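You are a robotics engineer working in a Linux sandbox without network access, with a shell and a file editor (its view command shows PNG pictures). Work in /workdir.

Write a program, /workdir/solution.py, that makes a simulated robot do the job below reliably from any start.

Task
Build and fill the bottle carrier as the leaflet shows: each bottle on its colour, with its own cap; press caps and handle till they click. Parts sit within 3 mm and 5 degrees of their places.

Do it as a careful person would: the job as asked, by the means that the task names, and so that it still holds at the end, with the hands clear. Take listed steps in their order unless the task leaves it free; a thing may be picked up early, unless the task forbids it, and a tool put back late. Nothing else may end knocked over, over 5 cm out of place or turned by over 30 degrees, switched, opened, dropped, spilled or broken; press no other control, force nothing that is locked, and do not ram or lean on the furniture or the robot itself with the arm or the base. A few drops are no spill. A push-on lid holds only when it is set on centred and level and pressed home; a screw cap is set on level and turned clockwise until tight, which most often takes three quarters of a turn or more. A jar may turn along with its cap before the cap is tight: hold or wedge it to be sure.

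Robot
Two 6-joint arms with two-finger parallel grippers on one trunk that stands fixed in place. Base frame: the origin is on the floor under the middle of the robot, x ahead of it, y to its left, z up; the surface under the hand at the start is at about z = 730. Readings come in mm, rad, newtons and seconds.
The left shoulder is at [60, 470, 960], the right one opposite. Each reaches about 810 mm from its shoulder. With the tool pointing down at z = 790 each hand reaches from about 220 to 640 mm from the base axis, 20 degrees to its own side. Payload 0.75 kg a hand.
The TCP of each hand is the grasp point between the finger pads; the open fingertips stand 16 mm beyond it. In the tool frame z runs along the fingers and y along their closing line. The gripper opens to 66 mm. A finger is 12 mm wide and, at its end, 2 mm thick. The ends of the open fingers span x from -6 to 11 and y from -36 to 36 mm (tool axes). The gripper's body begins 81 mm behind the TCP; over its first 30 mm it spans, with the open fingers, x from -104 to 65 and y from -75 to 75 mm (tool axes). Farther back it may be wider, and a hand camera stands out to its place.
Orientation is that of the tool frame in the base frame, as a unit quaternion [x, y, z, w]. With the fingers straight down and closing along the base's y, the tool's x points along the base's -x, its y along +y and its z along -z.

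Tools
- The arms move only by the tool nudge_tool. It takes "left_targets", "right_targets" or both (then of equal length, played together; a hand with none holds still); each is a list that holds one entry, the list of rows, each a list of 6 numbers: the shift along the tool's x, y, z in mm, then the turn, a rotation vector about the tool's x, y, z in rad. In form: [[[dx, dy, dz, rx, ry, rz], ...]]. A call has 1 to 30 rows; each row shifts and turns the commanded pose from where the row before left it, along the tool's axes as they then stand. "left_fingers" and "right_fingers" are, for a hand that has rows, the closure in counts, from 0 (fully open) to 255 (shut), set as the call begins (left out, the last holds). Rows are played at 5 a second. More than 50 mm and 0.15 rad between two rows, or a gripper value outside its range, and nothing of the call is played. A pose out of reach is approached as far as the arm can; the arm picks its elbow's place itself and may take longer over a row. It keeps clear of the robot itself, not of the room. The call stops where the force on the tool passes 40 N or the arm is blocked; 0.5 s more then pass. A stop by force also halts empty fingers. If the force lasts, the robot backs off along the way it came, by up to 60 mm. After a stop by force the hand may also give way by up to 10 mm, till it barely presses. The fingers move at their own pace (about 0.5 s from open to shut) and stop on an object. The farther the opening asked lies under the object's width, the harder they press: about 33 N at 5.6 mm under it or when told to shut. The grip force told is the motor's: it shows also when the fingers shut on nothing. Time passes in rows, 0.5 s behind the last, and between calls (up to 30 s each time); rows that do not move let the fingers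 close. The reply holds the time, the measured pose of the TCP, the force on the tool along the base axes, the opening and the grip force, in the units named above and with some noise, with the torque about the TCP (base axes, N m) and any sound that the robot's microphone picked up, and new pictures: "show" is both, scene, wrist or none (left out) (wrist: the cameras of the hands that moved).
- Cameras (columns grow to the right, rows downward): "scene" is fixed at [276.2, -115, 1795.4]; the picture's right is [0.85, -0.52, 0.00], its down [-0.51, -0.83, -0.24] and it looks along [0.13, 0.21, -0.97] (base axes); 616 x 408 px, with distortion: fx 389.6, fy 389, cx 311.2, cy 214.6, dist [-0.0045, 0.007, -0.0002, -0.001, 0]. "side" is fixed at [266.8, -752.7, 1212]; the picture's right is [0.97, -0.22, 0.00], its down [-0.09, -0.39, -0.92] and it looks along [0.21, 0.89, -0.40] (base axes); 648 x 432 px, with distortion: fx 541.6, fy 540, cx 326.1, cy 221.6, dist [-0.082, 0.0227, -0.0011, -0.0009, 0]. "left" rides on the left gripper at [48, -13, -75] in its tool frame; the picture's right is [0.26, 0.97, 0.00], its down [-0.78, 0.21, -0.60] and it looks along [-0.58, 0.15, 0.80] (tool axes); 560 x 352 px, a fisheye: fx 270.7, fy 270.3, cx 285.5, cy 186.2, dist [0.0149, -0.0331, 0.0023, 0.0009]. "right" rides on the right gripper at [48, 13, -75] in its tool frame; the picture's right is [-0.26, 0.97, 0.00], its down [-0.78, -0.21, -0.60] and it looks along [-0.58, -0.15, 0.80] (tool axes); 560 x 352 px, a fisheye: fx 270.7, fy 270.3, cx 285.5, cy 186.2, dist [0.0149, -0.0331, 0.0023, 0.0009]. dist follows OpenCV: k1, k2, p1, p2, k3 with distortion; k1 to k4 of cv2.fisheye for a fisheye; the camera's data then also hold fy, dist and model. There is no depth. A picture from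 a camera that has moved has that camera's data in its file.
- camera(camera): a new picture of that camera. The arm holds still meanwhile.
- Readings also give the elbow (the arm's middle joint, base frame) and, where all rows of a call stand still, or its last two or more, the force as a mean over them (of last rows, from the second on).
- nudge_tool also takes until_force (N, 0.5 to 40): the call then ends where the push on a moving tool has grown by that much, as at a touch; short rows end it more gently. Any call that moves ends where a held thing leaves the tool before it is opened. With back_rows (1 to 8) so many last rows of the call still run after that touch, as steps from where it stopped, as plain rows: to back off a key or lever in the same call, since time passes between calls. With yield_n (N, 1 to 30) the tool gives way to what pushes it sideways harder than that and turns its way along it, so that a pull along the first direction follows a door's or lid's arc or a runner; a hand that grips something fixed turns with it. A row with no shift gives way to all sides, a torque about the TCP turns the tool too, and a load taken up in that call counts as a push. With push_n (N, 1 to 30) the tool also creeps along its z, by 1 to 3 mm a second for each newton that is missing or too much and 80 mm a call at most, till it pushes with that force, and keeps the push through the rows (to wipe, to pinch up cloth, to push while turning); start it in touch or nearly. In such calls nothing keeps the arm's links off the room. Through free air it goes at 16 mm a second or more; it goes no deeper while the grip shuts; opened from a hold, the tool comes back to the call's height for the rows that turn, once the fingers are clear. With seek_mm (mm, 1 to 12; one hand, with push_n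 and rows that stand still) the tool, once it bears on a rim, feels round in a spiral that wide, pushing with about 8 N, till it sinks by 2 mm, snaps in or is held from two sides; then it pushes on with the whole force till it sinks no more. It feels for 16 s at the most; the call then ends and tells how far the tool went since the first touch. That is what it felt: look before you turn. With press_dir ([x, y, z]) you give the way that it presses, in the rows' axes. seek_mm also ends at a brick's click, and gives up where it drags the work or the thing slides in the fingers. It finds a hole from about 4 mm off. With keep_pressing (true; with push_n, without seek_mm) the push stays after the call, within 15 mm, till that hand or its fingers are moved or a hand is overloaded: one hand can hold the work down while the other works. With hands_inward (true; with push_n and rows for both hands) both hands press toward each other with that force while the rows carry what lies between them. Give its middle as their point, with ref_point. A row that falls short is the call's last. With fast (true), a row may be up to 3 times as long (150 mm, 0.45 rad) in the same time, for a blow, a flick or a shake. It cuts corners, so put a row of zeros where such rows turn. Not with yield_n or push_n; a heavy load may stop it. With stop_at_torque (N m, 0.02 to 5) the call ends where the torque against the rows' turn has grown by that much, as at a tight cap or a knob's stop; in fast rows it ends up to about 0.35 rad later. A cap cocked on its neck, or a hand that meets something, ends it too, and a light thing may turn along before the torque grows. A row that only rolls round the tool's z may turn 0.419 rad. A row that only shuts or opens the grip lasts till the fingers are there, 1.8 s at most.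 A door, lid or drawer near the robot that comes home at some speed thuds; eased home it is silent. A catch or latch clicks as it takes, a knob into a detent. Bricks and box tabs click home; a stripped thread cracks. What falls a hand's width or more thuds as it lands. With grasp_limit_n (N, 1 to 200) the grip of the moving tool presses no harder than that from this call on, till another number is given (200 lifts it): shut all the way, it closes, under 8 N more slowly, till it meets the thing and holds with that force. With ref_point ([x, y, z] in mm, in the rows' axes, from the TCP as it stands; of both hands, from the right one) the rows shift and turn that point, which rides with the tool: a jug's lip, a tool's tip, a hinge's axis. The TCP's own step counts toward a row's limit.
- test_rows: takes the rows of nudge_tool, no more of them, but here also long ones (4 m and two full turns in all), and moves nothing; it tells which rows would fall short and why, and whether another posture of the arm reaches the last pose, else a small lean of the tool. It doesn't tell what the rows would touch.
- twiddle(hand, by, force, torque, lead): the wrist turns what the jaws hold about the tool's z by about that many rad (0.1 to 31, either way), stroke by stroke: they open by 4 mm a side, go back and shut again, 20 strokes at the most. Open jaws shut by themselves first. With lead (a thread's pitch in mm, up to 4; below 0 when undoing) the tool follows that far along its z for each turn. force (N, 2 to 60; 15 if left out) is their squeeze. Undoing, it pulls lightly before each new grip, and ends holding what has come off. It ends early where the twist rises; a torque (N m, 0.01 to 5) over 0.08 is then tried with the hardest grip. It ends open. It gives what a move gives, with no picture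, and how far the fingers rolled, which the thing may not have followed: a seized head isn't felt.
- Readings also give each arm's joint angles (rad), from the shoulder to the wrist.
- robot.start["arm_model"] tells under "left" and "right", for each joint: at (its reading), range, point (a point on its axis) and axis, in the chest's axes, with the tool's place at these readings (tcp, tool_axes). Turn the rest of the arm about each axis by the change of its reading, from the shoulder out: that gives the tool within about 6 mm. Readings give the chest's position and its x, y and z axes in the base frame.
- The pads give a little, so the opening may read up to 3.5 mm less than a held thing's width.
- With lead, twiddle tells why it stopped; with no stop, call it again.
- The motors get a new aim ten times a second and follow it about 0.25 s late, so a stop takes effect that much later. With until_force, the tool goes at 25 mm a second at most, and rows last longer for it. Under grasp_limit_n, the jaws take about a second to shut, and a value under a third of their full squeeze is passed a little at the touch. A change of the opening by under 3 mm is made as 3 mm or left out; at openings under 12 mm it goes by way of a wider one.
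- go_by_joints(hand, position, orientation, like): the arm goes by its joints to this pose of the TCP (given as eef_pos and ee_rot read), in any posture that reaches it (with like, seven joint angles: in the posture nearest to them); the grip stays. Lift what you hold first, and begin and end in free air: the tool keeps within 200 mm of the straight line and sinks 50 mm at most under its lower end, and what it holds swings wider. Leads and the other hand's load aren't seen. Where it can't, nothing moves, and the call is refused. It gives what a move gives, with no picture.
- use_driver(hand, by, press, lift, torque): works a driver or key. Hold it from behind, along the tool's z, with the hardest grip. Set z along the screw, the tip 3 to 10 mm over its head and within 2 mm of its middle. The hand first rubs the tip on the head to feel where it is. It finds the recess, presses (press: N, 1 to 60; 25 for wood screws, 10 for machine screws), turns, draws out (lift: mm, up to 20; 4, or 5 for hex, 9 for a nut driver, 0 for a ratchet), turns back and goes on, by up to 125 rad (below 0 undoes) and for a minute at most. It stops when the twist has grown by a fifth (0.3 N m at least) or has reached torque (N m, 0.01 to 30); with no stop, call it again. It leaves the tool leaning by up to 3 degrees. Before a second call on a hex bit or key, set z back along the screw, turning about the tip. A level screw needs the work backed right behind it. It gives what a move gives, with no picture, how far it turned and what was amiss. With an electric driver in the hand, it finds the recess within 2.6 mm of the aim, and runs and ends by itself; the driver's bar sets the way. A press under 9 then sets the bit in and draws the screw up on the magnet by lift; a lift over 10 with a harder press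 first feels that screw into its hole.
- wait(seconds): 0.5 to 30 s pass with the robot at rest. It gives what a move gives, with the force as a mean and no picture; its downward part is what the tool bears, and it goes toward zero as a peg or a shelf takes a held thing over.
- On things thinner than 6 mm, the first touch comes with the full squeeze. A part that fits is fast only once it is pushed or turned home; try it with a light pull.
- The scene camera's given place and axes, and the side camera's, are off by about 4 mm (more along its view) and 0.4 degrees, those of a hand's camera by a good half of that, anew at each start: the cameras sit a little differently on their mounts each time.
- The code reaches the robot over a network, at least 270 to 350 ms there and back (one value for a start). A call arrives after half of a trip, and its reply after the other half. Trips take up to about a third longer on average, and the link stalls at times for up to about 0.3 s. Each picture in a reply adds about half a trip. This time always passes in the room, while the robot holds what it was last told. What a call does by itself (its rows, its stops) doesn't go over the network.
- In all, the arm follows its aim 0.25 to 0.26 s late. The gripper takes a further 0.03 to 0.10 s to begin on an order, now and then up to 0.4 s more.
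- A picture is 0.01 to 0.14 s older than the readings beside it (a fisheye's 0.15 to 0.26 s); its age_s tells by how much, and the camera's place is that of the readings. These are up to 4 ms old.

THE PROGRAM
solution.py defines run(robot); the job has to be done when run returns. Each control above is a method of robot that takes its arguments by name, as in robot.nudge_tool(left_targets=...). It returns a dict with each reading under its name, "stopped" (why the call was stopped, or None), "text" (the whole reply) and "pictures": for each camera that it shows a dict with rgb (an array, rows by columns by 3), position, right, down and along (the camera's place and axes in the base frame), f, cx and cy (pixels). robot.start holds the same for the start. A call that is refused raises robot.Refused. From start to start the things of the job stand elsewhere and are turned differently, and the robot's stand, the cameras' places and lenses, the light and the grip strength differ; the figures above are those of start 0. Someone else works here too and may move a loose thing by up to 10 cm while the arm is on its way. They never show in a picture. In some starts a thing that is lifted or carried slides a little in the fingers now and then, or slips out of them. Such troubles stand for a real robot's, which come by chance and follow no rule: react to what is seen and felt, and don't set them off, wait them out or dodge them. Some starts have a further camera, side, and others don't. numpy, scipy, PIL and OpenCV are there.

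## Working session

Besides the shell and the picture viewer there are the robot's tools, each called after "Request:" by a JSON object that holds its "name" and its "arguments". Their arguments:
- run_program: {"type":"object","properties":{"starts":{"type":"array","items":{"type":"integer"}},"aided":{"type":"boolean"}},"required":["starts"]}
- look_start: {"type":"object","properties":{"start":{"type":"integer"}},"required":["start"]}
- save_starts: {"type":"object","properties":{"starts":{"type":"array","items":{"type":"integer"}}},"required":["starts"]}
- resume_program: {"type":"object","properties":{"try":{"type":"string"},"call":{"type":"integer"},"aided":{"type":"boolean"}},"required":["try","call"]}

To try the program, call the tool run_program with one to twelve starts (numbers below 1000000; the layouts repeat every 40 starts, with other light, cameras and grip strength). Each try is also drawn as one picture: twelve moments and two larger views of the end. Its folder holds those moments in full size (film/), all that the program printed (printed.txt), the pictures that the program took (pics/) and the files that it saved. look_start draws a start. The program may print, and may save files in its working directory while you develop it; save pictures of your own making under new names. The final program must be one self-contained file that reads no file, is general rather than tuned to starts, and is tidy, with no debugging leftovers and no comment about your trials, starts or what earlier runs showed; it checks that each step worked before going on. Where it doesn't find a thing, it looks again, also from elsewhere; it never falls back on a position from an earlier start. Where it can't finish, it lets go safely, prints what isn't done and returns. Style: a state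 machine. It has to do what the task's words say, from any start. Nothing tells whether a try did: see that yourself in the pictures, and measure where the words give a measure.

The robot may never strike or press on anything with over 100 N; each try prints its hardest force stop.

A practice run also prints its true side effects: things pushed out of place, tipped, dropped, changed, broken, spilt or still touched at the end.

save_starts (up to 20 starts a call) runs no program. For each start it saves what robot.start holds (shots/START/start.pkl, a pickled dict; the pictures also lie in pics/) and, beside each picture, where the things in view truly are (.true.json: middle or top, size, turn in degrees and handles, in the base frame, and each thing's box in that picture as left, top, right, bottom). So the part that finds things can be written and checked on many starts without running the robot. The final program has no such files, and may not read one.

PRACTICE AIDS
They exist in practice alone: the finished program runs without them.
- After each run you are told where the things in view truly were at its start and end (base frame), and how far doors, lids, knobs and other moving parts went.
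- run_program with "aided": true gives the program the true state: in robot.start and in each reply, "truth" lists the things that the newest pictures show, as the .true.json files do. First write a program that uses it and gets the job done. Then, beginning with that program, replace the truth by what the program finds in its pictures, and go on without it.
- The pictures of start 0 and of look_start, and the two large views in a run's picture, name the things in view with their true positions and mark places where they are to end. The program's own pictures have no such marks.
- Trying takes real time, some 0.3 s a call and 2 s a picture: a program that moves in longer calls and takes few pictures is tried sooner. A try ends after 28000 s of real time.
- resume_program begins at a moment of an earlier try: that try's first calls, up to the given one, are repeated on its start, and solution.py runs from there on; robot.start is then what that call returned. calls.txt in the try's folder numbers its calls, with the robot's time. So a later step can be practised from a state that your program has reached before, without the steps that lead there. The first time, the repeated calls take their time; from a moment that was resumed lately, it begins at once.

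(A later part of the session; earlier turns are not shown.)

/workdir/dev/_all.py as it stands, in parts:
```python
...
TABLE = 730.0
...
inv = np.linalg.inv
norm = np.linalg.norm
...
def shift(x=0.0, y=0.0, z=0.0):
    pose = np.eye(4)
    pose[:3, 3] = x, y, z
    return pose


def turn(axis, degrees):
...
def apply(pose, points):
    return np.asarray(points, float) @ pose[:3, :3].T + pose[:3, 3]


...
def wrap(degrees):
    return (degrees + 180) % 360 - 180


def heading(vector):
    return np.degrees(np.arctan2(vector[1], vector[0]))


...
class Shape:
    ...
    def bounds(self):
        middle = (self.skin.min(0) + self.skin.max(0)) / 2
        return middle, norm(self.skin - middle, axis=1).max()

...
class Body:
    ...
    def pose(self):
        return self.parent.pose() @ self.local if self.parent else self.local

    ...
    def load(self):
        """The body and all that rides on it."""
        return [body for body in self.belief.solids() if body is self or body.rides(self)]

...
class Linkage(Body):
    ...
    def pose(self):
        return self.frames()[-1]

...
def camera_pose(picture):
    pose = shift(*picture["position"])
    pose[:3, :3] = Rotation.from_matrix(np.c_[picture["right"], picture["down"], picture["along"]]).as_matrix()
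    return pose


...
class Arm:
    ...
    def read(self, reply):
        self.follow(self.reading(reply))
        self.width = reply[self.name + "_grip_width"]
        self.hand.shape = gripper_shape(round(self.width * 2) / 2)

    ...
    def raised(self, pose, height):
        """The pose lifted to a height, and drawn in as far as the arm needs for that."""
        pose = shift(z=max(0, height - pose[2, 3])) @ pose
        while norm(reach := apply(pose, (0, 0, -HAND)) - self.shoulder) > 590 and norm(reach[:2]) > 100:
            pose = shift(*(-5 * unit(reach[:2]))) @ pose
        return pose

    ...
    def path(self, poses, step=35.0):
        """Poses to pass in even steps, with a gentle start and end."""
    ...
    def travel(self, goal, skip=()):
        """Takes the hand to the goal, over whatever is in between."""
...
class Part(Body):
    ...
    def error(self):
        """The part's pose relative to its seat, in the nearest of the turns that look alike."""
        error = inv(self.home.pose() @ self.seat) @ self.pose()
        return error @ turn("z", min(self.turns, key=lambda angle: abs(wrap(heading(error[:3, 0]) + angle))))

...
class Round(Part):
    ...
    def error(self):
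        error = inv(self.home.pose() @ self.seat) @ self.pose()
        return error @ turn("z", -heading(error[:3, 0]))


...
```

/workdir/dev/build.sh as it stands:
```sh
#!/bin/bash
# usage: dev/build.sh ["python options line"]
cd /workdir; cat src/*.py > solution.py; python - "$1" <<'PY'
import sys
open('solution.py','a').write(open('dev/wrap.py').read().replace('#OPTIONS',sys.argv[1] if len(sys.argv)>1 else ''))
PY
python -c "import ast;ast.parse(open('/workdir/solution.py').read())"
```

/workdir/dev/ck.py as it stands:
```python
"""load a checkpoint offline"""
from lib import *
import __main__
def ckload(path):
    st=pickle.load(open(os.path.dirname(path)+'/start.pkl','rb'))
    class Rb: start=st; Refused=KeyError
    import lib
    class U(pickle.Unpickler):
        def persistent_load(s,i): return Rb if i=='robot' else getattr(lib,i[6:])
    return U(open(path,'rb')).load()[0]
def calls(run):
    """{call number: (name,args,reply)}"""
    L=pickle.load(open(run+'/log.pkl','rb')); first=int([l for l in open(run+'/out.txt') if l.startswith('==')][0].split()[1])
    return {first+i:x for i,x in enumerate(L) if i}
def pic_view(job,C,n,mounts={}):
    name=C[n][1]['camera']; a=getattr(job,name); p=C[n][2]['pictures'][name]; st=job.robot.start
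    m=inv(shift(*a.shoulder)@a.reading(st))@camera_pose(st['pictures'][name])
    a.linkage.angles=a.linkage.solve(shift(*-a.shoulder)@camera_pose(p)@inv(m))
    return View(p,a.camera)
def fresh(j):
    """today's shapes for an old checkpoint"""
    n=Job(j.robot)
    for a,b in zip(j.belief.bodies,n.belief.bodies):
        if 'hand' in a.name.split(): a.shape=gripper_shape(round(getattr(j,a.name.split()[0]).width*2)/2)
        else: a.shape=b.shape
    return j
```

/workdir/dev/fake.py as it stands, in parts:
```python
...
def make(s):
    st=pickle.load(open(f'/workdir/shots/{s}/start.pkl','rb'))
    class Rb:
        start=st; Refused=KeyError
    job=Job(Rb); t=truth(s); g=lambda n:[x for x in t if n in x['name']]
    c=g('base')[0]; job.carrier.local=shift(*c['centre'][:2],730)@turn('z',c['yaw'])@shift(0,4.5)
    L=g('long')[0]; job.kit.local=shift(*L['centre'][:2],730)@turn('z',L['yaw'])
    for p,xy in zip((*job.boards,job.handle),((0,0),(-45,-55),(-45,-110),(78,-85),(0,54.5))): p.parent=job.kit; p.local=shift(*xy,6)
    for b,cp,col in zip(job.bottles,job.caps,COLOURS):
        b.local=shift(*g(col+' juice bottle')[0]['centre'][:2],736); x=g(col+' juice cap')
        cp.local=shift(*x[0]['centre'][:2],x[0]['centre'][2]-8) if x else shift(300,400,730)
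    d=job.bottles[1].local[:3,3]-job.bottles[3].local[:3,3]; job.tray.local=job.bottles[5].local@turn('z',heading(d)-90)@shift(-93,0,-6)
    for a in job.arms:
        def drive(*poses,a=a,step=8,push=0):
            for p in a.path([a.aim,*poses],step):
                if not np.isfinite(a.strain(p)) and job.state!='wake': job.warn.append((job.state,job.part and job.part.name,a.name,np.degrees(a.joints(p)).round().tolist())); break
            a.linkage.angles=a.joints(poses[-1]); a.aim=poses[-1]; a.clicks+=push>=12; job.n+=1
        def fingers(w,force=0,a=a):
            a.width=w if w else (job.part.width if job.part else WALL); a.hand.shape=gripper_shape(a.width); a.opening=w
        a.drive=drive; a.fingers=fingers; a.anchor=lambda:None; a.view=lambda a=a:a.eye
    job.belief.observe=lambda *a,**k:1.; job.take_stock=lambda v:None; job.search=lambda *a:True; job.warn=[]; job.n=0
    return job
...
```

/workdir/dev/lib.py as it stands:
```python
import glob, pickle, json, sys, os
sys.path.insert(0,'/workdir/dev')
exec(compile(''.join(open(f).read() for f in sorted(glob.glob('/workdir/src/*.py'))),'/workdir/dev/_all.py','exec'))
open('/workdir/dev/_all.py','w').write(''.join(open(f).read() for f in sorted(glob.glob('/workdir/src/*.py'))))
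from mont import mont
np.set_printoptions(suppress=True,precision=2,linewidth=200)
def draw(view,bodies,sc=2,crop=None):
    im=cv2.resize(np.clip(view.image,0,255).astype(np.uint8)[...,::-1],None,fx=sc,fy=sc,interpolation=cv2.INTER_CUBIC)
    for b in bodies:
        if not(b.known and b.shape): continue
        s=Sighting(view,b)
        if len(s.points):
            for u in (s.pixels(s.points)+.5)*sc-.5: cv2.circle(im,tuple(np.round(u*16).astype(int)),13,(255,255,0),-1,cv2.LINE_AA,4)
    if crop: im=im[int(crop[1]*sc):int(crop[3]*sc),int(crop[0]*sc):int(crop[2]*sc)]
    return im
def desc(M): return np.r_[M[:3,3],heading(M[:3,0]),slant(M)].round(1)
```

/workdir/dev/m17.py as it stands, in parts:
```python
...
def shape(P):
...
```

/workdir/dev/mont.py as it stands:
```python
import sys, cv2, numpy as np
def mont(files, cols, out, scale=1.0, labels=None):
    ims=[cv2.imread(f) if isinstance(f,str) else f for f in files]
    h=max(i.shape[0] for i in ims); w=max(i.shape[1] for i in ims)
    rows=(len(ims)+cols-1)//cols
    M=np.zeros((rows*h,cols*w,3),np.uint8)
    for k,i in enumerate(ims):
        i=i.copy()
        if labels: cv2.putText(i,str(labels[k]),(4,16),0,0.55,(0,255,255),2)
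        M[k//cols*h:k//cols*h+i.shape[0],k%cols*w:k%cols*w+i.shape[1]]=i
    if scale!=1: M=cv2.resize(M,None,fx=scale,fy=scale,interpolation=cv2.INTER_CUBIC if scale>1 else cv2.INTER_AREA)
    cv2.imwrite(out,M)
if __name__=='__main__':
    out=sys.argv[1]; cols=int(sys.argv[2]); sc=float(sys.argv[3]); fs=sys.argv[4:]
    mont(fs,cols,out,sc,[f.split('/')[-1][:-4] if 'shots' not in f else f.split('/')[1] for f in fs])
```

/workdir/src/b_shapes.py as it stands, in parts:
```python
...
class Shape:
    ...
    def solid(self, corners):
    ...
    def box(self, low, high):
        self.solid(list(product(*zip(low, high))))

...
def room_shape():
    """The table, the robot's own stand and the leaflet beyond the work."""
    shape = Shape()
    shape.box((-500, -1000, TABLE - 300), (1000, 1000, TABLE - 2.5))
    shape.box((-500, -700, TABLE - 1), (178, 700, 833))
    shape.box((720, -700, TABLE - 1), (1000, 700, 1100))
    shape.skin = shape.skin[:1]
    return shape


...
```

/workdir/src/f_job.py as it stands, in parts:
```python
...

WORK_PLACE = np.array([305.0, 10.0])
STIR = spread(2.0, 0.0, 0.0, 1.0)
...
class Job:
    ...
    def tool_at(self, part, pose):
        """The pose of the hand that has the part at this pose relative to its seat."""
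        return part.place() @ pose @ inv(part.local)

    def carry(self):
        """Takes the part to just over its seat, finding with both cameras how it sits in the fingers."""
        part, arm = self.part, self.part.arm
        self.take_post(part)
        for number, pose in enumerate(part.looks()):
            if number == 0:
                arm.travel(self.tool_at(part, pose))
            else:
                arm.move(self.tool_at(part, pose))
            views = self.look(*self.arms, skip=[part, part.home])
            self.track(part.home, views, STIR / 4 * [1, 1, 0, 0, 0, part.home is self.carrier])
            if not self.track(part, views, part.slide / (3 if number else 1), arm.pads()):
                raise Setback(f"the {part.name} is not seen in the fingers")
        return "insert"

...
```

View /workdir/view/a.png

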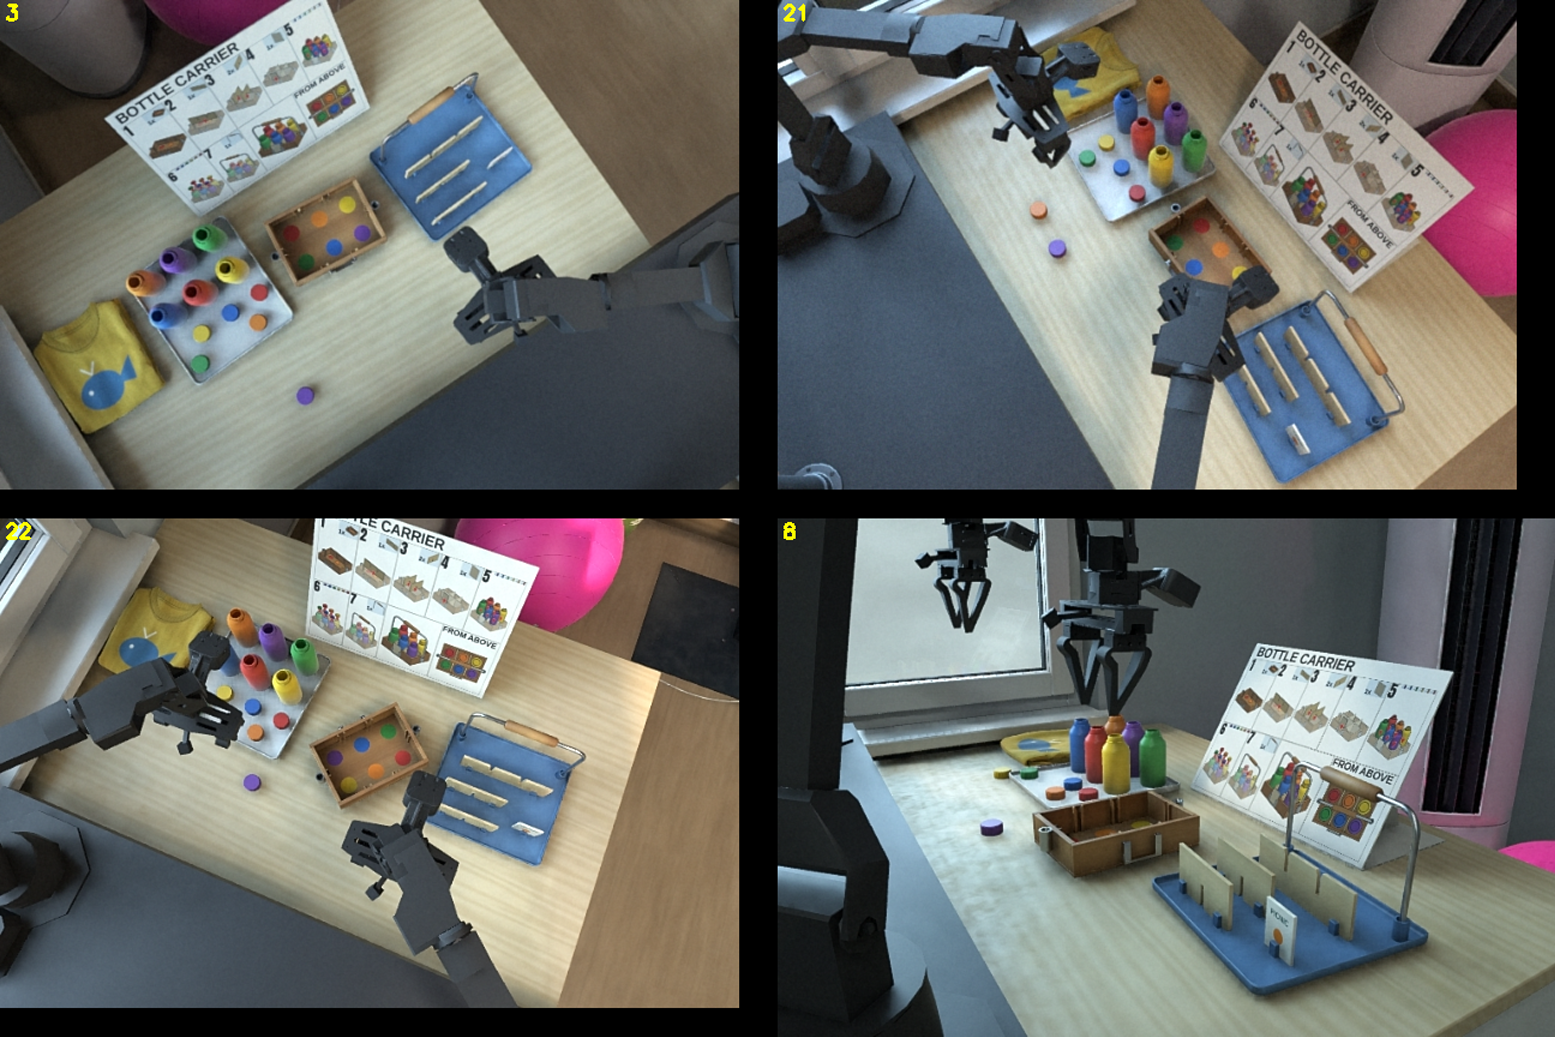

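```bash
cd /workdir/dev; cat > f3.py <<'E'
from lib import *
def ray(s,cam,uv):
    p=pickle.load(open(f'../shots/{s}/start.pkl','rb'))['pictures'][cam]; K=np.array([[p['f'],0,p['cx']],[0,p['fy'],p['cy']],[0,0,1]])
    x,y=cv2.undistortPoints(np.array([[uv]],float),K,np.array(p['dist']))[0,0]; M=camera_pose(p); return M[:3,3],M[:3,:3]@[x,y,1]
def at(r,k,v): return r[0]+r[1]*(v-r[0][k])/r[1][k]
b=at(ray(8,'side',(489,290)),2,730); print(b,at(ray(8,'side',(562,128)),1,b[1]))
for s,o,pts in((3,(0,0),((197,215),(370,108))),(21,(778,0),((1220,160),(1352,292))),(22,(0,518),((306,650),(483,697)))):
    print(s,[at(ray(s,'scene',((u-o[0])/1.2,(v-o[1])/1.2)),2,730).round() for u,v in pts])
E
OMP_NUM_THREADS=1 python f3.py
```

```text
[ 739.67 -251.13  730.  ] [ 881.73 -251.13  994.36]
3 [array([738., 315., 730.]), array([ 731., -108.,  730.])]
21 [array([725., 189., 730.]), array([ 757., -200.,  730.])]
22 [array([700., 216., 730.]), array([ 747., -190.,  730.])]
```

```bash
cd /workdir; python - <<'E'
def rep(a,b):
    global s
    assert s.count(a)==1,(s.count(a),a)
    s=s.replace(a,b)
s=open('src/b_shapes.py').read()
rep("    shape.box((720, -700, TABLE - 1), (1000, 700, 1100))\n","    shape.solid([(x, y, z) for y in (-700, 700) for x, z in ((712, TABLE), (1000, TABLE), (860, TABLE + 300))])\n")
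rep("the robot's own stand and the leaflet beyond the work","the robot's own stand and the leaflet that leans beyond the work")
open('src/b_shapes.py','w').write(s)
s=open('src/f_job.py').read()
rep("np.array([305.0, 10.0])","np.array([305.0, 24.0])")
rep("arm.travel(self.tool_at(part, pose))","arm.travel(arm.raised(self.tool_at(part, pose), 0))")
open('src/f_job.py','w').write(s)
E
cd dev; sed -i 's/else shift(300,400,730)/else shift(330,260,730)/' fake.py; (OMP_NUM_THREADS=1 python -u fake.py "(3,21,12)" > /tmp/f0.txt 2>&1 &) ; OMP_NUM_THREADS=1 python -u fake.py "(22,0,31)" > /tmp/f1.txt 2>&1; sleep 8; cat /tmp/f0.txt /tmp/f1.txt | sed 's/\.0//g; s/\. / /g; s/  */ /g' | cut -c1-330
```

```text
3 27s [306 26 -90.] [306 26 -90.] loR48/2 shR20/15 shR0/10 naR0/6 grL22/4 puL22/6 orL18/5 yeL14/6 reL0/7 blL0/7 reL0/6 orL0/6 yeL12/6 grL0/3 blL0/6 puL0/6 haR32/31 []
21 26s [306 24 -90.] [306 24 -90.] loR48/2 shR10/10 shR0/10 naR0/6 grL26/7 puL22/6 orL22/5 yeL14/6 reL8/6 blL8/6 reL0/6 orL0/6 yeL12/6 grL0/6 blL0/6 puL0/6 haR20/30 []
12 25s [303 -7 90.] [303 -7 90.] loR48/2 shR0/10 shR10/10 naR10/5 grL30/5 puL18/4 orL18/6 yeL8/4 reL14/6 blL8/6 reL12/6 orL0/6 yeL0/6 grL12/6 blL0/3 puL0/6 haR26/29 []
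22 26s [306 24 90.] [306 24 90.] loR48/2 shR0/10 shR10/10 naR20/4 grL30/6 puL22/4 orL22/6 yeL8/4 reL8/6 blL8/6 reL6/6 orL0/6 yeL0/6 blL0/6 puL0/6 grL6/2 haR26/29 []
0 27s [306 26 -90.] [306 26 -90.] loR48/2 shR10/10 shR0/10 naR0/6 grL18/4 puL18/6 orL14/6 yeL14/6 reL0/7 blL0/7 reL0/6 orL0/6 yeL12/6 grL0/3 blL0/6 puL0/6 haR38/33 []
31 28s [309 -9 90.] [309 -9 90.] loR48/2 shR0/10 shR10/10 naR10/5 grL22/5 puL8/4 orL8/6 yeL8/8 reL14/6 blL8/6 reL12/6 orL6/6 yeL0/6 grL12/6 blL6/6 puL0/6 haR12/32 []
```

```bash
cd /workdir; df -h . | tail -1; du -sh runs; dev/build.sh
```

```text
/dev/vda        252G  5.3G   76G   7% /
3.7G	runs
```

Request:
{"name": "run_program", "arguments": {"starts": [1,2,3,4], "aided": true}}

```text
start 1: the program ran to its end; ended at 1573 s after 830 calls; force stops 0; side effects: none; picture: runs/026_start1/film.png
truly, at the start (base frame, mm): plywood carrier base middle [578.0, 63.0, 755.0], turned 5.0 degrees; long divider middle [584.0, -193.0, 766.0], turned -96.0 degrees; short divider middle [533.0, -143.0, 766.0], turned -96.0 degrees; short divider middle [479.0, -138.0, 766.0], turned -96.0 degrees; picnic name plate middle [491.0, -262.0, 765.0], turned -96.0 degrees; red juice bottle middle [575.0, 375.0, 789.0], turned -90.0 degrees; orange juice bottle middle [652.0, 451.0, 789.0], turned -90.0 degrees; yellow juice bottle middle [575.0, 299.0, 789.0], turned -90.0 degrees; green juice bottle middle [652.0, 299.0, 789.0], turned -90.0 degrees; blue juice bottle middle [575.0, 451.0, 789.0], turned -90.0 degrees; purple juice bottle middle [652.0, 375.0, 789.0], turned -90.0 degrees; red juice cap middle [497.0, 299.0, 744.0], turned 107.0 degrees; orange juice cap middle [377.0, 278.0, 738.0], turned 72.0 degrees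; yellow juice cap middle [517.0, 463.0, 744.0], turned 97.0 degrees; green juice cap middle [465.0, 463.0, 744.0], turned -90.0 degrees; blue juice cap middle [513.0, 357.0, 744.0], turned -90.0 degrees
truly, at the end (base frame, mm): plywood carrier base middle [314.0, 30.0, 755.0], turned 89.0 degrees; long divider middle [309.0, 30.0, 767.0], turned -91.0 degrees; short divider middle [308.0, -2.0, 767.0], turned 179.0 degrees; short divider middle [310.0, 62.0, 767.0], turned 179.0 degrees; picnic name plate middle [383.0, 29.0, 771.0], turned 89.0 degrees; red juice bottle middle [273.0, -33.0, 790.0], turned -136.0 degrees; orange juice bottle middle [274.0, 32.0, 790.0], turned -157.0 degrees; yellow juice bottle middle [276.0, 96.0, 790.0], turned -107.0 degrees; green juice bottle middle [340.0, -35.0, 790.0], turned -150.0 degrees; blue juice bottle middle [340.0, 30.0, 790.0], turned -151.0 degrees; purple juice bottle middle [343.0, 94.0, 790.0], turned 135.0 degrees; red juice cap middle [273.0, -33.0, 842.0], turned 60.0 degrees; orange juice cap middle [274.0, 32.0, 842.0], turned 41.0 degrees; yellow juice cap middle [276.0, 96.0, 842.0], turned -39.0 degrees; green juice cap middle [340.0, -35.0, 842.0], turned -91.0 degrees; blue juice cap middle [340.0, 30.0, 842.0], turned -136.0 degrees

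start 2: the program ran to its end; ended at 283 s after 108 calls; force stops 0; side effects: bc long is still touched; picture: runs/026_start2/film.png
truly, at the start (base frame, mm): plywood carrier base middle [530.0, 72.0, 755.0], turned -173.0 degrees; long divider middle [521.0, -169.0, 766.0], turned -91.0 degrees; short divider middle [467.0, -123.0, 766.0], turned -91.0 degrees; short divider middle [412.0, -122.0, 766.0], turned -91.0 degrees; picnic name plate middle [435.0, -246.0, 765.0], turned -91.0 degrees; red juice bottle middle [525.0, 375.0, 789.0], turned -90.0 degrees; orange juice bottle middle [602.0, 451.0, 789.0], turned -90.0 degrees; yellow juice bottle middle [525.0, 299.0, 789.0], turned -90.0 degrees; green juice bottle middle [602.0, 299.0, 789.0], turned -90.0 degrees; blue juice bottle middle [525.0, 451.0, 789.0], turned -90.0 degrees; purple juice bottle middle [602.0, 375.0, 789.0], turned -90.0 degrees; red juice cap middle [463.0, 287.0, 744.0], turned -90.0 degrees; orange juice cap middle [239.0, 312.0, 738.0], turned 112.0 degrees; yellow juice cap middle [463.0, 427.0, 744.0], turned -90.0 degrees; green juice cap middle [415.0, 463.0, 744.0], turned -90.0 degrees; blue juice cap middle [463.0, 357.0, 744.0], turned -90.0 degrees
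truly, at the end (base frame, mm): plywood carrier base middle [292.0, 37.0, 755.0], turned 89.0 degrees; long divider middle [331.0, -310.0, 930.0], turned -149.0 degrees; short divider middle [467.0, -123.0, 766.0], turned -91.0 degrees; short divider middle [412.0, -122.0, 766.0], turned -91.0 degrees; picnic name plate middle [435.0, -246.0, 765.0], turned -91.0 degrees; red juice bottle middle [525.0, 375.0, 789.0], turned -90.0 degrees; orange juice bottle middle [602.0, 451.0, 789.0], turned -90.0 degrees; yellow juice bottle middle [525.0, 299.0, 789.0], turned -90.0 degrees; green juice bottle middle [602.0, 299.0, 789.0], turned -90.0 degrees; blue juice bottle middle [525.0, 451.0, 789.0], turned -90.0 degrees; purple juice bottle middle [602.0, 375.0, 789.0], turned -90.0 degrees; red juice cap middle [463.0, 287.0, 744.0], turned -90.0 degrees; orange juice cap middle [239.0, 312.0, 738.0], turned 112.0 degrees; yellow juice cap middle [463.0, 427.0, 744.0], turned -90.0 degrees; green juice cap middle [415.0, 463.0, 744.0], turned -90.0 degrees; blue juice cap middle [463.0, 357.0, 744.0], turned -90.0 degrees

start 3: the program ran to its end; ended at 1150 s after 585 calls; force stops 0; side effects: none; picture: runs/026_start3/film.png
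truly, at the start (base frame, mm): plywood carrier base middle [558.0, 110.0, 755.0], turned -96.0 degrees; long divider middle [574.0, -182.0, 766.0], turned -87.0 degrees; short divider middle [516.0, -140.0, 766.0], turned -87.0 degrees; short divider middle [461.0, -143.0, 766.0], turned -87.0 degrees; picnic name plate middle [493.0, -264.0, 765.0], turned -87.0 degrees; red juice bottle middle [593.0, 379.0, 789.0], turned -88.0 degrees; orange juice bottle middle [667.0, 458.0, 789.0], turned -88.0 degrees; yellow juice bottle middle [596.0, 303.0, 789.0], turned -88.0 degrees; green juice bottle middle [673.0, 306.0, 789.0], turned -88.0 degrees; blue juice bottle middle [590.0, 455.0, 789.0], turned -88.0 degrees; purple juice bottle middle [670.0, 382.0, 789.0], turned -88.0 degrees; red juice cap middle [535.0, 289.0, 744.0], turned -88.0 degrees; orange juice cap middle [485.0, 323.0, 744.0], turned -88.0 degrees; yellow juice cap middle [529.0, 429.0, 744.0], turned -88.0 degrees; green juice cap middle [480.0, 463.0, 744.0], turned -88.0 degrees; blue juice cap middle [532.0, 359.0, 744.0], turned -88.0 degrees
truly, at the end (base frame, mm): plywood carrier base middle [318.0, 23.0, 755.0], turned -88.0 degrees; long divider middle [322.0, 23.0, 767.0], turned -88.0 degrees; short divider middle [321.0, 55.0, 767.0], turned -178.0 degrees; short divider middle [323.0, -10.0, 767.0], turned -178.0 degrees; picnic name plate middle [248.0, 20.0, 771.0], turned -88.0 degrees; red juice bottle middle [354.0, 88.0, 790.0], turned -116.0 degrees; orange juice bottle middle [356.0, 24.0, 790.0], turned -160.0 degrees; yellow juice bottle middle [358.0, -39.0, 790.0], turned -130.0 degrees; green juice bottle middle [287.0, 85.0, 790.0], turned -131.0 degrees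; blue juice bottle middle [290.0, 21.0, 790.0], turned -130.0 degrees; purple juice bottle middle [292.0, -43.0, 790.0], turned -161.0 degrees; red juice cap middle [354.0, 88.0, 843.0], turned -87.0 degrees; orange juice cap middle [485.0, 323.0, 744.0], turned -88.0 degrees; yellow juice cap middle [529.0, 429.0, 744.0], turned -88.0 degrees; green juice cap middle [480.0, 463.0, 744.0], turned -88.0 degrees; blue juice cap middle [532.0, 359.0, 744.0], turned -88.0 degrees

start 4: the program ran to its end; ended at 1231 s after 741 calls; force stops 0; side effects: none; picture: runs/026_start4/film.png
truly, at the start (base frame, mm): plywood carrier base middle [562.0, 120.0, 755.0], turned -86.0 degrees; long divider middle [571.0, -178.0, 766.0], turned -89.0 degrees; short divider middle [516.0, -134.0, 766.0], turned -89.0 degrees; short divider middle [461.0, -135.0, 766.0], turned -89.0 degrees; picnic name plate middle [487.0, -257.0, 765.0], turned -89.0 degrees; red juice bottle middle [583.0, 388.0, 789.0], turned -88.0 degrees; orange juice bottle middle [657.0, 467.0, 789.0], turned -88.0 degrees; yellow juice bottle middle [586.0, 312.0, 789.0], turned -88.0 degrees; green juice bottle middle [663.0, 315.0, 789.0], turned -88.0 degrees; blue juice bottle middle [580.0, 463.0, 789.0], turned -88.0 degrees; purple juice bottle middle [660.0, 391.0, 789.0], turned -88.0 degrees; red juice cap middle [525.0, 297.0, 744.0], turned -88.0 degrees; orange juice cap middle [407.0, 212.0, 738.0], turned -137.0 degrees; yellow juice cap middle [519.0, 437.0, 744.0], turned -88.0 degrees; green juice cap middle [469.0, 471.0, 744.0], turned -88.0 degrees; blue juice cap middle [522.0, 367.0, 744.0], turned -88.0 degrees
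truly, at the end (base frame, mm): plywood carrier base middle [304.0, 32.0, 755.0], turned -88.0 degrees; long divider middle [308.0, 32.0, 767.0], turned -88.0 degrees; short divider middle [308.0, 64.0, 767.0], turned -178.0 degrees; short divider middle [310.0, 0.0, 767.0], turned -178.0 degrees; picnic name plate middle [233.0, 31.0, 771.0], turned -88.0 degrees; red juice bottle middle [338.0, 98.0, 790.0], turned -117.0 degrees; orange juice bottle middle [341.0, 35.0, 790.0], turned -132.0 degrees; yellow juice bottle middle [342.0, -30.0, 790.0], turned -131.0 degrees; green juice bottle middle [273.0, 95.0, 790.0], turned -131.0 degrees; blue juice bottle middle [277.0, 30.0, 790.0], turned -131.0 degrees; purple juice bottle middle [277.0, -32.0, 790.0], turned -147.0 degrees; red juice cap middle [338.0, 98.0, 842.0], turned -86.0 degrees; orange juice cap middle [341.0, 35.0, 842.0], turned -166.0 degrees; yellow juice cap middle [342.0, -30.0, 842.0], turned -147.0 degrees; green juice cap middle [273.0, 95.0, 842.0], turned 123.0 degrees; blue juice cap middle [277.0, 30.0, 842.0], turned -148.0 degrees
```

```bash
cd /workdir; cat > dev/sum.sh <<'E'
#!/bin/bash
# dev/sum.sh run : states only, with setbacks and checks
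grep -v "^ \|^END" /workdir/runs/$1/out.txt | awk '/^== /{ if($3=="grasp"||$3=="recover"||$3=="locate"||$3=="inspect"||$3=="finish"||$3=="draw") printf "%s:%s ",$2,substr($3,1,4); last=$0; next} {print}END{print last}' | sed 's/  */ /g; s/\[ /[/g; s/ \]/]/g; s/-0\. /0 /g; s/CHECK //' | cut -c1-${2:-150}
E
chmod +x dev/sum.sh; for s in 1 4; do echo "--- $s"; dev/sum.sh 026_start$s; done
```

```text
--- 1
33:draw 48:draw 61:gras long divider True False [-0.6 0.4 -0.3 0.5 0.3 0.1] 
92:gras short divider True False [-0.3 0.4 -0.2 -0.3 0.3 0.1] 
123:gras short divider True False [-0.1 1.1 -0.4 0.5 -0.2 -0.2] 
152:gras name plate True False [0.5 -0.1 -0.5 -0.8 0.4 -0.4] 
183:gras green bottle True False [0.5 0.8 0. 0 0 0.] 
217:gras purple bottle False False [3.1 1.8 0. 0. 0 -0.] 
248:gras purple bottle False False [2.6 2.2 0. 0. 0 -0.] 
263:gras purple bottle True False [1.3 1.1 0 0. 0 0.] 
279:gras orange bottle False False [2.4 1.3 0. 0. 0. 0.] 
310:gras orange bottle True False [0.4 1.5 0. 0 0. 0.] 
328:gras yellow bottle False False [1.7 0.8 0. 0. 0 0.] 
357:gras yellow bottle True False [1.1 1.2 0. 0. 0. 0.] 
373:gras red bottle True False [0.2 0.2 0. 0. 0. 0.] 
406:gras blue bottle True False [0.4 1.1 0. 0 0 0.] 
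430:gras red cap True False [-0.1 0.3 1.2 0.2 0 0.] [-0.2 0.8 -0.]
red cap True True [0 0.7 0.3 0.4 0.5 -0.] [-1. 1. 0.]
478:gras orange cap True False [-0.7 -0.8 1.2 -0.7 0.3 0.] [0.5 1.5 0.]
orange cap True True [-1.1 -0.4 0.1 -1.4 0.3 0.] [0.3 1.2 -0.]
520:gras blue cap True False [-1.3 -0.1 1.2 -0.5 0 0.] [0.6 1.4 -0.]
blue cap True True [-0.3 0.1 0 -1. 0.6 0.] [0.7 1.5 0.]
561:gras purple cap True False [-0.5 -0.2 1.1 -0.6 -0.9 0.] [0.5 2.1 0.]
purple cap True True [-1. -0.6 -0.1 -0.6 -1. 0.] [-1. 1.7 -0.]
601:gras yellow cap True False [-0.4 0.1 1.3 0.2 0.7 -0.] [1.1 1.3 0.]
yellow cap True True [-0.4 0. 0.3 0.2 1.4 -0.] [1.1 1.3 0.]
639:gras green cap True False [0.5 0.2 1.4 0 0.4 -0.] [0.1 1.1 0.]
green cap True True [0.3 0.1 0.3 -0.5 0.6 -0.] [-0.3 1.1 0.]
682:gras handle True False [0.6 -0.5 0.9 0 0 -0.] 
handle True True [0 -0.1 0.2 0 0.2 -0.1] 
729:insp choose: no room to take the orange bottle
737:reco 738:loca choose: no room to take the orange bottle
744:reco 744:loca choose: no room to take the orange bottle
750:reco 750:loca choose: no room to take the orange bottle
756:reco 756:loca choose: no room to take the orange bottle
762:reco 762:loca choose: no room to take the orange bottle
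768:reco 768:loca choose: no room to take the orange bottle
774:reco 774:loca choose: no room to take the orange bottle
780:reco 780:loca choose: no room to take the orange bottle
786:reco 786:loca choose: no room to take the orange bottle
792:reco 792:loca choose: no room to take the orange bottle
798:reco 798:loca choose: no room to take the orange bottle
804:reco 804:loca choose: no room to take the orange bottle
810:reco 810:loca choose: no room to take the orange bottle
816:reco 816:loca choose: no room to take the orange bottle
822:reco 822:loca choose: no room to take the orange bottle
828:fini not done: the orange bottle
== 828 finish orange bottle t=1560 real=1687 cpu=186
--- 4
32:draw 49:draw 62:gras long divider True False [-0.5 0.1 0.2 0.2 0.2 0.1] 
97:gras short divider True False [-0.7 -0.3 -0.2 0. 0.2 -0.2] 
126:gras short divider False False [-3.6 0.3 27.8 0.9 11.1 -0.] 
162:gras short divider True False [-0.4 -0.6 -0.1 0.1 -0.3 -0.1] 
191:gras name plate False False [-0.1 3.5 -0.4 3.3 -0.9 0.] 
222:gras insert: something is in the way of the right hand
242:reco name plate True False [-1.1 -0.2 -0.4 2. 0.1 -0.3] 
264:gras green bottle True False [0.3 0. 0. 0 0 -0.] 
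292:gras insert: something is in the way of the left hand
315:reco purple bottle True False [-0.2 0. 0. 0. 0. 0.] 
330:gras orange bottle True False [-0.7 -0.4 0. 0. 0. 0.] 
362:gras yellow bottle True False [-0.7 -1. 0. 0. 0 -0.] 
390:gras red bottle True False [-0.5 -0.5 0. 0 0 0.] 
418:gras blue bottle True False [-0.3 0. 0 0 0 0.] 
442:gras red cap True False [-1. 0.9 1.2 0.7 0. 0.] [0. 0. 0.]
red cap True True [-0.7 0.6 0. 0.4 0.1 0.] [0.1 0.1 0.]
482:gras orange cap True False [-1.1 0.3 0.8 0.4 0.6 -0.] [-0.7 0.1 0.]
orange cap True True [-1.1 0.1 -0.2 0.1 0.8 -0.] [-0.7 0.4 -0.]
520:gras yellow cap True False [0.1 -0.3 1.1 -0.1 0.4 0.] [-1.4 -1.7 -0.]
yellow cap True True [0.4 -0.4 -0.2 0.1 0.8 0.] [-0.7 -1.2 0.]
563:gras green cap True False [-0.2 -0.1 0.9 -0.3 0.5 -0.] [0.3 0.1 0.]
green cap True True [-1.6 0.9 -0.1 -0.2 0.8 -0.] [2.2 0.5 0.]
602:gras blue cap False False [2.1 -0.3 1.4 -0.6 -0.5 -0.] [-0.4 0.5 -0.]
blue cap True True [2. -0.2 0 -0.7 0.8 0.] [0.1 0.7 -0.]
642:gras purple cap True False [0 0.6 0.9 -0.3 0.6 0.] [-0.1 0.2 -0.]
purple cap True True [-0.3 0. 0.2 -0.2 1.1 -0.] [0.3 0.2 0.]
684:gras handle True False [-0.3 1.6 0.9 0.5 -0.3 -0.3] 
handle True True [-0.2 0.3 -0.1 0. -0.1 -0.2] 
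732:insp 740:fini == 740 finish handle t=1224 real=1412 cpu=109
```

```bash
cd /workdir; for s in 2 3; do echo "--- $s"; dev/sum.sh 026_start$s; done
```

```text
--- 2
33:draw 48:draw 64:draw 77:gras carry: the right arm has no free way
90:reco carry: the right arm has no free way
91:reco carry: the right arm has no free way
92:reco carry: the right arm has no free way
93:reco carry: the right arm has no free way
94:reco carry: the right arm has no free way
95:reco carry: the right arm has no free way
96:reco carry: the right arm has no free way
97:reco carry: the right arm has no free way
98:reco carry: the right arm has no free way
99:reco carry: the right arm has no free way
100:reco carry: the right arm has no free way
101:reco carry: the right arm has no free way
102:reco carry: the right arm has no free way
103:reco carry: the right arm has no free way
104:reco carry: the right arm has no free way
105:fini not done: the long divider
not done: the short divider
not done: the short divider
not done: the name plate
not done: the red bottle
not done: the orange bottle
not done: the yellow bottle
not done: the green bottle
not done: the blue bottle
not done: the purple bottle
not done: the red cap
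not done: the orange cap
not done: the yellow cap
not done: the green cap
not done: the blue cap
not done: the purple cap
not done: the handle
== 105 finish long divider t=266 real=262 cpu=40
--- 3
35:draw 50:draw 63:gras long divider False False [-0.4 2.3 -0.1 1.5 -0.1 -0.1] 
press: the right arm has no room where it is to go
95:reco 97:loca 102:gras long divider False False [6.4 1.3 23.3 -1. -12.1 0.5] 
141:gras long divider True False [0.2 0.6 -0.5 0.1 0 -0.1] 
170:gras short divider True False [-0.3 0.5 -0.3 0.6 -0.2 0.] 
200:gras short divider True False [-0.3 0.2 -0.3 0.7 -0.4 0.1] 
226:gras name plate False False [-0.3 2.5 -0.2 1.8 -0.6 -0.1] 
name plate True False [1.3 1.4 -1. 1.9 -0.9 -0.4] 
275:gras green bottle False False [0.9 1.6 0. 0. 0. -0.] 
310:gras green bottle True False [0.2 -0.1 0. 0 0. 0.] 
327:gras purple bottle True False [0.6 -0.3 0. 0. 0. 0.] 
356:gras orange bottle True False [0.5 0.3 0 0. 0 0.] 
384:gras yellow bottle False False [0.6 1.7 0. 0. 0. 0.] 
415:gras grasp: the right arm has no room where it is to go
420:reco 420:loca 424:gras yellow bottle True False [-0.5 -0.5 0 0 0 0.] 
440:gras red bottle True False [-0.2 -0.1 0. 0 0. 0.] 
475:gras blue bottle True False [1. 0.4 0. 0. 0. 0.] 
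500:gras red cap False False [-3.2 3. 1.4 -0.9 0.5 0.] [4.9 2.1 -0.]
523:gras grasp: the red bottle has moved
526:reco 528:loca 533:gras grasp: the red bottle has moved
537:reco 540:loca 546:gras grasp: the red bottle has moved
550:reco 553:loca 559:gras grasp: the red bottle has moved
563:reco 566:loca 571:gras grasp: the red bottle has moved
575:reco 578:loca 584:gras 584:fini not done: the red bottle
not done: the red cap
not done: the orange cap
not done: the yellow cap
not done: the green cap
not done: the blue cap
not done: the purple cap
not done: the handle
== 584 finish red bottle t=1142 real=1178 cpu=103
```

```bash
cd /workdir/dev; cat > rel.py <<'E'
"""estimate vs truth relative to the carrier, at checkpoints"""
from ck import *
def tcar(T):
    c=[t for t in T if 'base' in t['name']]
    return shift(*c[0]['centre'][:2],730)@turn('z',c[0]['yaw'])@shift(0,4.5) if c else None
def kfit(T):
    """carrier pose from the base and the seated dividers"""
    K=tcar(T)
    if K is None: return None
    return K
if __name__=='__main__':
 for run in sys.argv[2:]:
  C=calls(run); print(run)
  for f in sorted(glob.glob(run+'/ck/0*.pkl')):
    n,st=os.path.basename(f)[:-4].split('_'); n=int(n)
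    if st not in sys.argv[1] or n not in C: continue
    j=ckload(f); p=j.part; T=[t for k in(n-1,n) if k in C for t in (C[k][2].get('truth') or [])]; K=tcar(T)
    if isinstance(p,Cap): p=p.home
    t=[t for t in T if p.name.replace(' ',' juice ') in t['name'] or p.name in t['name'] or ('plate' in p.name and 'plate' in t['name'])]
    if K is None or not t: continue
    E=inv(j.carrier.pose())@p.pose(); mid=apply(E,p.shape.bounds()[0]); tt=min((apply(inv(K),x['centre']) for x in t),key=lambda x:norm(x-mid))
    print(n,st,j.part.name,'est',p.error()[:2,3].round(1),'est-true',(mid-tt).round(1),' abs: carrier',(j.carrier.pose()[:3,3]-K[:3,3]).round(1),round(wrap(heading(j.carrier.pose()[:,0])-heading(K[:,0])),1))
E
OMP_NUM_THREADS=1 python rel.py check ../runs/026_start1 ../runs/026_start3 ../runs/026_start4 | sed 's/  */ /g; s/\[ /[/g; s/ \]/]/g; s/check//' | grep -v "divider\|plate"
```

```text
../runs/026_start1
217  green bottle est [0.5 0.8] est-true [0. -0.6 0.1] abs: carrier [3. -1.2 0.] -0.3
248  purple bottle est [3.1 1.8] est-true [-0.4 0.1 0.1] abs: carrier [2.9 -0.4 0.] -0.2
263  purple bottle est [2.6 2.2] est-true [0.1 0.5 0.1] abs: carrier [2.8 -0.6 0.] -0.2
279  purple bottle est [1.3 1.1] est-true [-0.2 0.5 0.1] abs: carrier [2.8 -0.6 0.] -0.2
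310  orange bottle est [2.4 1.3] est-true [-1. -0.3 0.1] abs: carrier [2.7 -1.1 0.] -0.3
328  orange bottle est [0.4 1.5] est-true [-0.9 -0. 0.1] abs: carrier [2.6 -0.8 0.] -0.2
357  yellow bottle est [1.7 0.8] est-true [-0.6 0.1 0.1] abs: carrier [2.4 -0.8 0.] -0.3
373  yellow bottle est [1.1 1.2] est-true [-0.2 0.6 0.1] abs: carrier [2.5 -0.9 0.1] -0.3
406  red bottle est [0.2 0.2] est-true [-0.1 -1.2 0.1] abs: carrier [2.4 -0.7 0.1] -0.3
430  blue bottle est [0.4 1.1] est-true [-0.1 -0.4 0.1] abs: carrier [2.6 -0.9 0.1] -0.3
464  red cap est [-0.2 0.8] est-true [-0.5 -1.6 0.1] abs: carrier [2.2 -0.9 0.1] -0.2
478  red cap est [-1. 1.] est-true [-1.3 -1.4 0.1] abs: carrier [2.1 -0.7 0.1] -0.2
508  orange cap est [0.5 1.5] est-true [-0.8 -1.1 0.1] abs: carrier [2.1 -0.9 0.1] -0.3
520  orange cap est [0.3 1.2] est-true [-1. -1.3 0.1] abs: carrier [2.1 -1.1 0.1] -0.3
547  blue cap est [0.6 1.4] est-true [-0.8 -1.1 0.1] abs: carrier [2.6 -1.1 0.1] -0.2
561  blue cap est [0.7 1.5] est-true [0.2 -1. 0.1] abs: carrier [2.6 -1. 0.1] -0.2
587  purple cap est [0.5 2.1] est-true [-1. 0.5 0.1] abs: carrier [2.7 -0.7 0.1] -0.3
601  purple cap est [-1. 1.7] est-true [-1.5 1. 0.1] abs: carrier [2.8 -0.7 0.1] -0.2
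627  yellow cap est [1.1 1.3] est-true [-1.2 -0.4 0.1] abs: carrier [2.3 -0.7 0.1] -0.4
639  yellow cap est [1.1 1.3] est-true [-0.2 -0.3 0.1] abs: carrier [2.2 -0.7 0.1] -0.4
670  green cap est [0.1 1.1] est-true [0.7 -1.3 0.1] abs: carrier [2.6 -1. 0.1] -0.3
682  green cap est [-0.3 1.1] est-true [0.3 -0.3 0.1] abs: carrier [2.8 -1.2 0.1] -0.3
../runs/026_start3
310  green bottle est [0.9 1.6] est-true [-0.2 -0.1 0.1] abs: carrier [-7.1 -0. 0.] 0.3
327  green bottle est [0.2 -0.1] est-true [-0.7 0.3 0.1] abs: carrier [-6.8 -0.1 0.] 0.4
356  purple bottle est [0.6 -0.3] est-true [-0.4 -0.5 0.1] abs: carrier [-6.5 0.2 0.] 0.4
384  orange bottle est [0.5 0.3] est-true [0.2 -0.2 0.1] abs: carrier [-6.4 -0.1 0.] 0.3
415  yellow bottle est [0.6 1.7] est-true [0.2 -0.6 0.1] abs: carrier [-6.3 0.1 0.] 0.4
440  yellow bottle est [-0.5 -0.5] est-true [0.1 -0.8 0.1] abs: carrier [-6.7 -0.4 0.] 0.4
475  red bottle est [-0.2 -0.1] est-true [0.5 0.1 0.1] abs: carrier [-6.5 -0.3 0.] 0.4
500  blue bottle est [1. 0.4] est-true [-0. -0.1 0.1] abs: carrier [-6.4 -0.3 0.] 0.3
523  red cap est [4.9 2.1] est-true [4.6 1.4 0.1] abs: carrier [-6.2 -0.5 0.] 0.3
../runs/026_start4
292  green bottle est [0.3 0.] est-true [0.3 0.3 0.1] abs: carrier [-0.1 -2.8 0.] -0.7
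330  purple bottle est [-0.2 0.] est-true [0.8 0.7 0.1] abs: carrier [0.5 -3.1 0.] -0.7
362  orange bottle est [-0.7 -0.4] est-true [-0. 0.1 0.1] abs: carrier [0.6 -3. 0.] -0.7
390  yellow bottle est [-0.7 -1.] est-true [-0. 0.7 0.1] abs: carrier [0.8 -3.1 0.] -0.6
418  red bottle est [-0.5 -0.5] est-true [0.2 -0.2 0.1] abs: carrier [1. -3.2 0.] -0.6
442  blue bottle est [-0.3 0.] est-true [0.7 0.5 0.1] abs: carrier [1. -3.3 0.] -0.8
469  red cap est [0. 0.] est-true [1.8 1.2 0.1] abs: carrier [1. -3.5 0.] -0.7
482  red cap est [0.1 0.1] est-true [0.9 1.3 0.1] abs: carrier [1.1 -3.5 0.] -0.6
507  orange cap est [-0.7 0.1] est-true [1. 0.5 0.1] abs: carrier [1.1 -3.4 0.] -0.6
520  orange cap est [-0.7 0.4] est-true [1. 0.9 0.1] abs: carrier [1.2 -3.3 0.] -0.6
552  yellow cap est [-1.4 -1.7] est-true [0.4 0.9 0.1] abs: carrier [1.1 -3. 0.] -0.6
563  yellow cap est [-0.7 -1.2] est-true [0. 0.4 0.1] abs: carrier [1.3 -3. 0.] -0.7
590  green cap est [0.3 0.1] est-true [0.3 0.4 0.1] abs: carrier [0.6 -3.1 0.] -0.9
602  green cap est [2.2 0.5] est-true [2.2 0.8 0.1] abs: carrier [0.6 -3.4 0.] -0.8
629  blue cap est [-0.4 0.5] est-true [-0.4 0. 0.1] abs: carrier [0.6 -3.2 0.] -0.9
642  blue cap est [0.1 0.7] est-true [-1. -0.8 0.1] abs: carrier [0.4 -3.7 0.] -0.7
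672  purple cap est [-0.1 0.2] est-true [0.9 0.9 0.1] abs: carrier [0.9 -3.6 0.] -0.7
684  purple cap est [0.3 0.2] est-true [1.3 0.9 0.1] abs: carrier [1.2 -3.5 0.] -0.7
```

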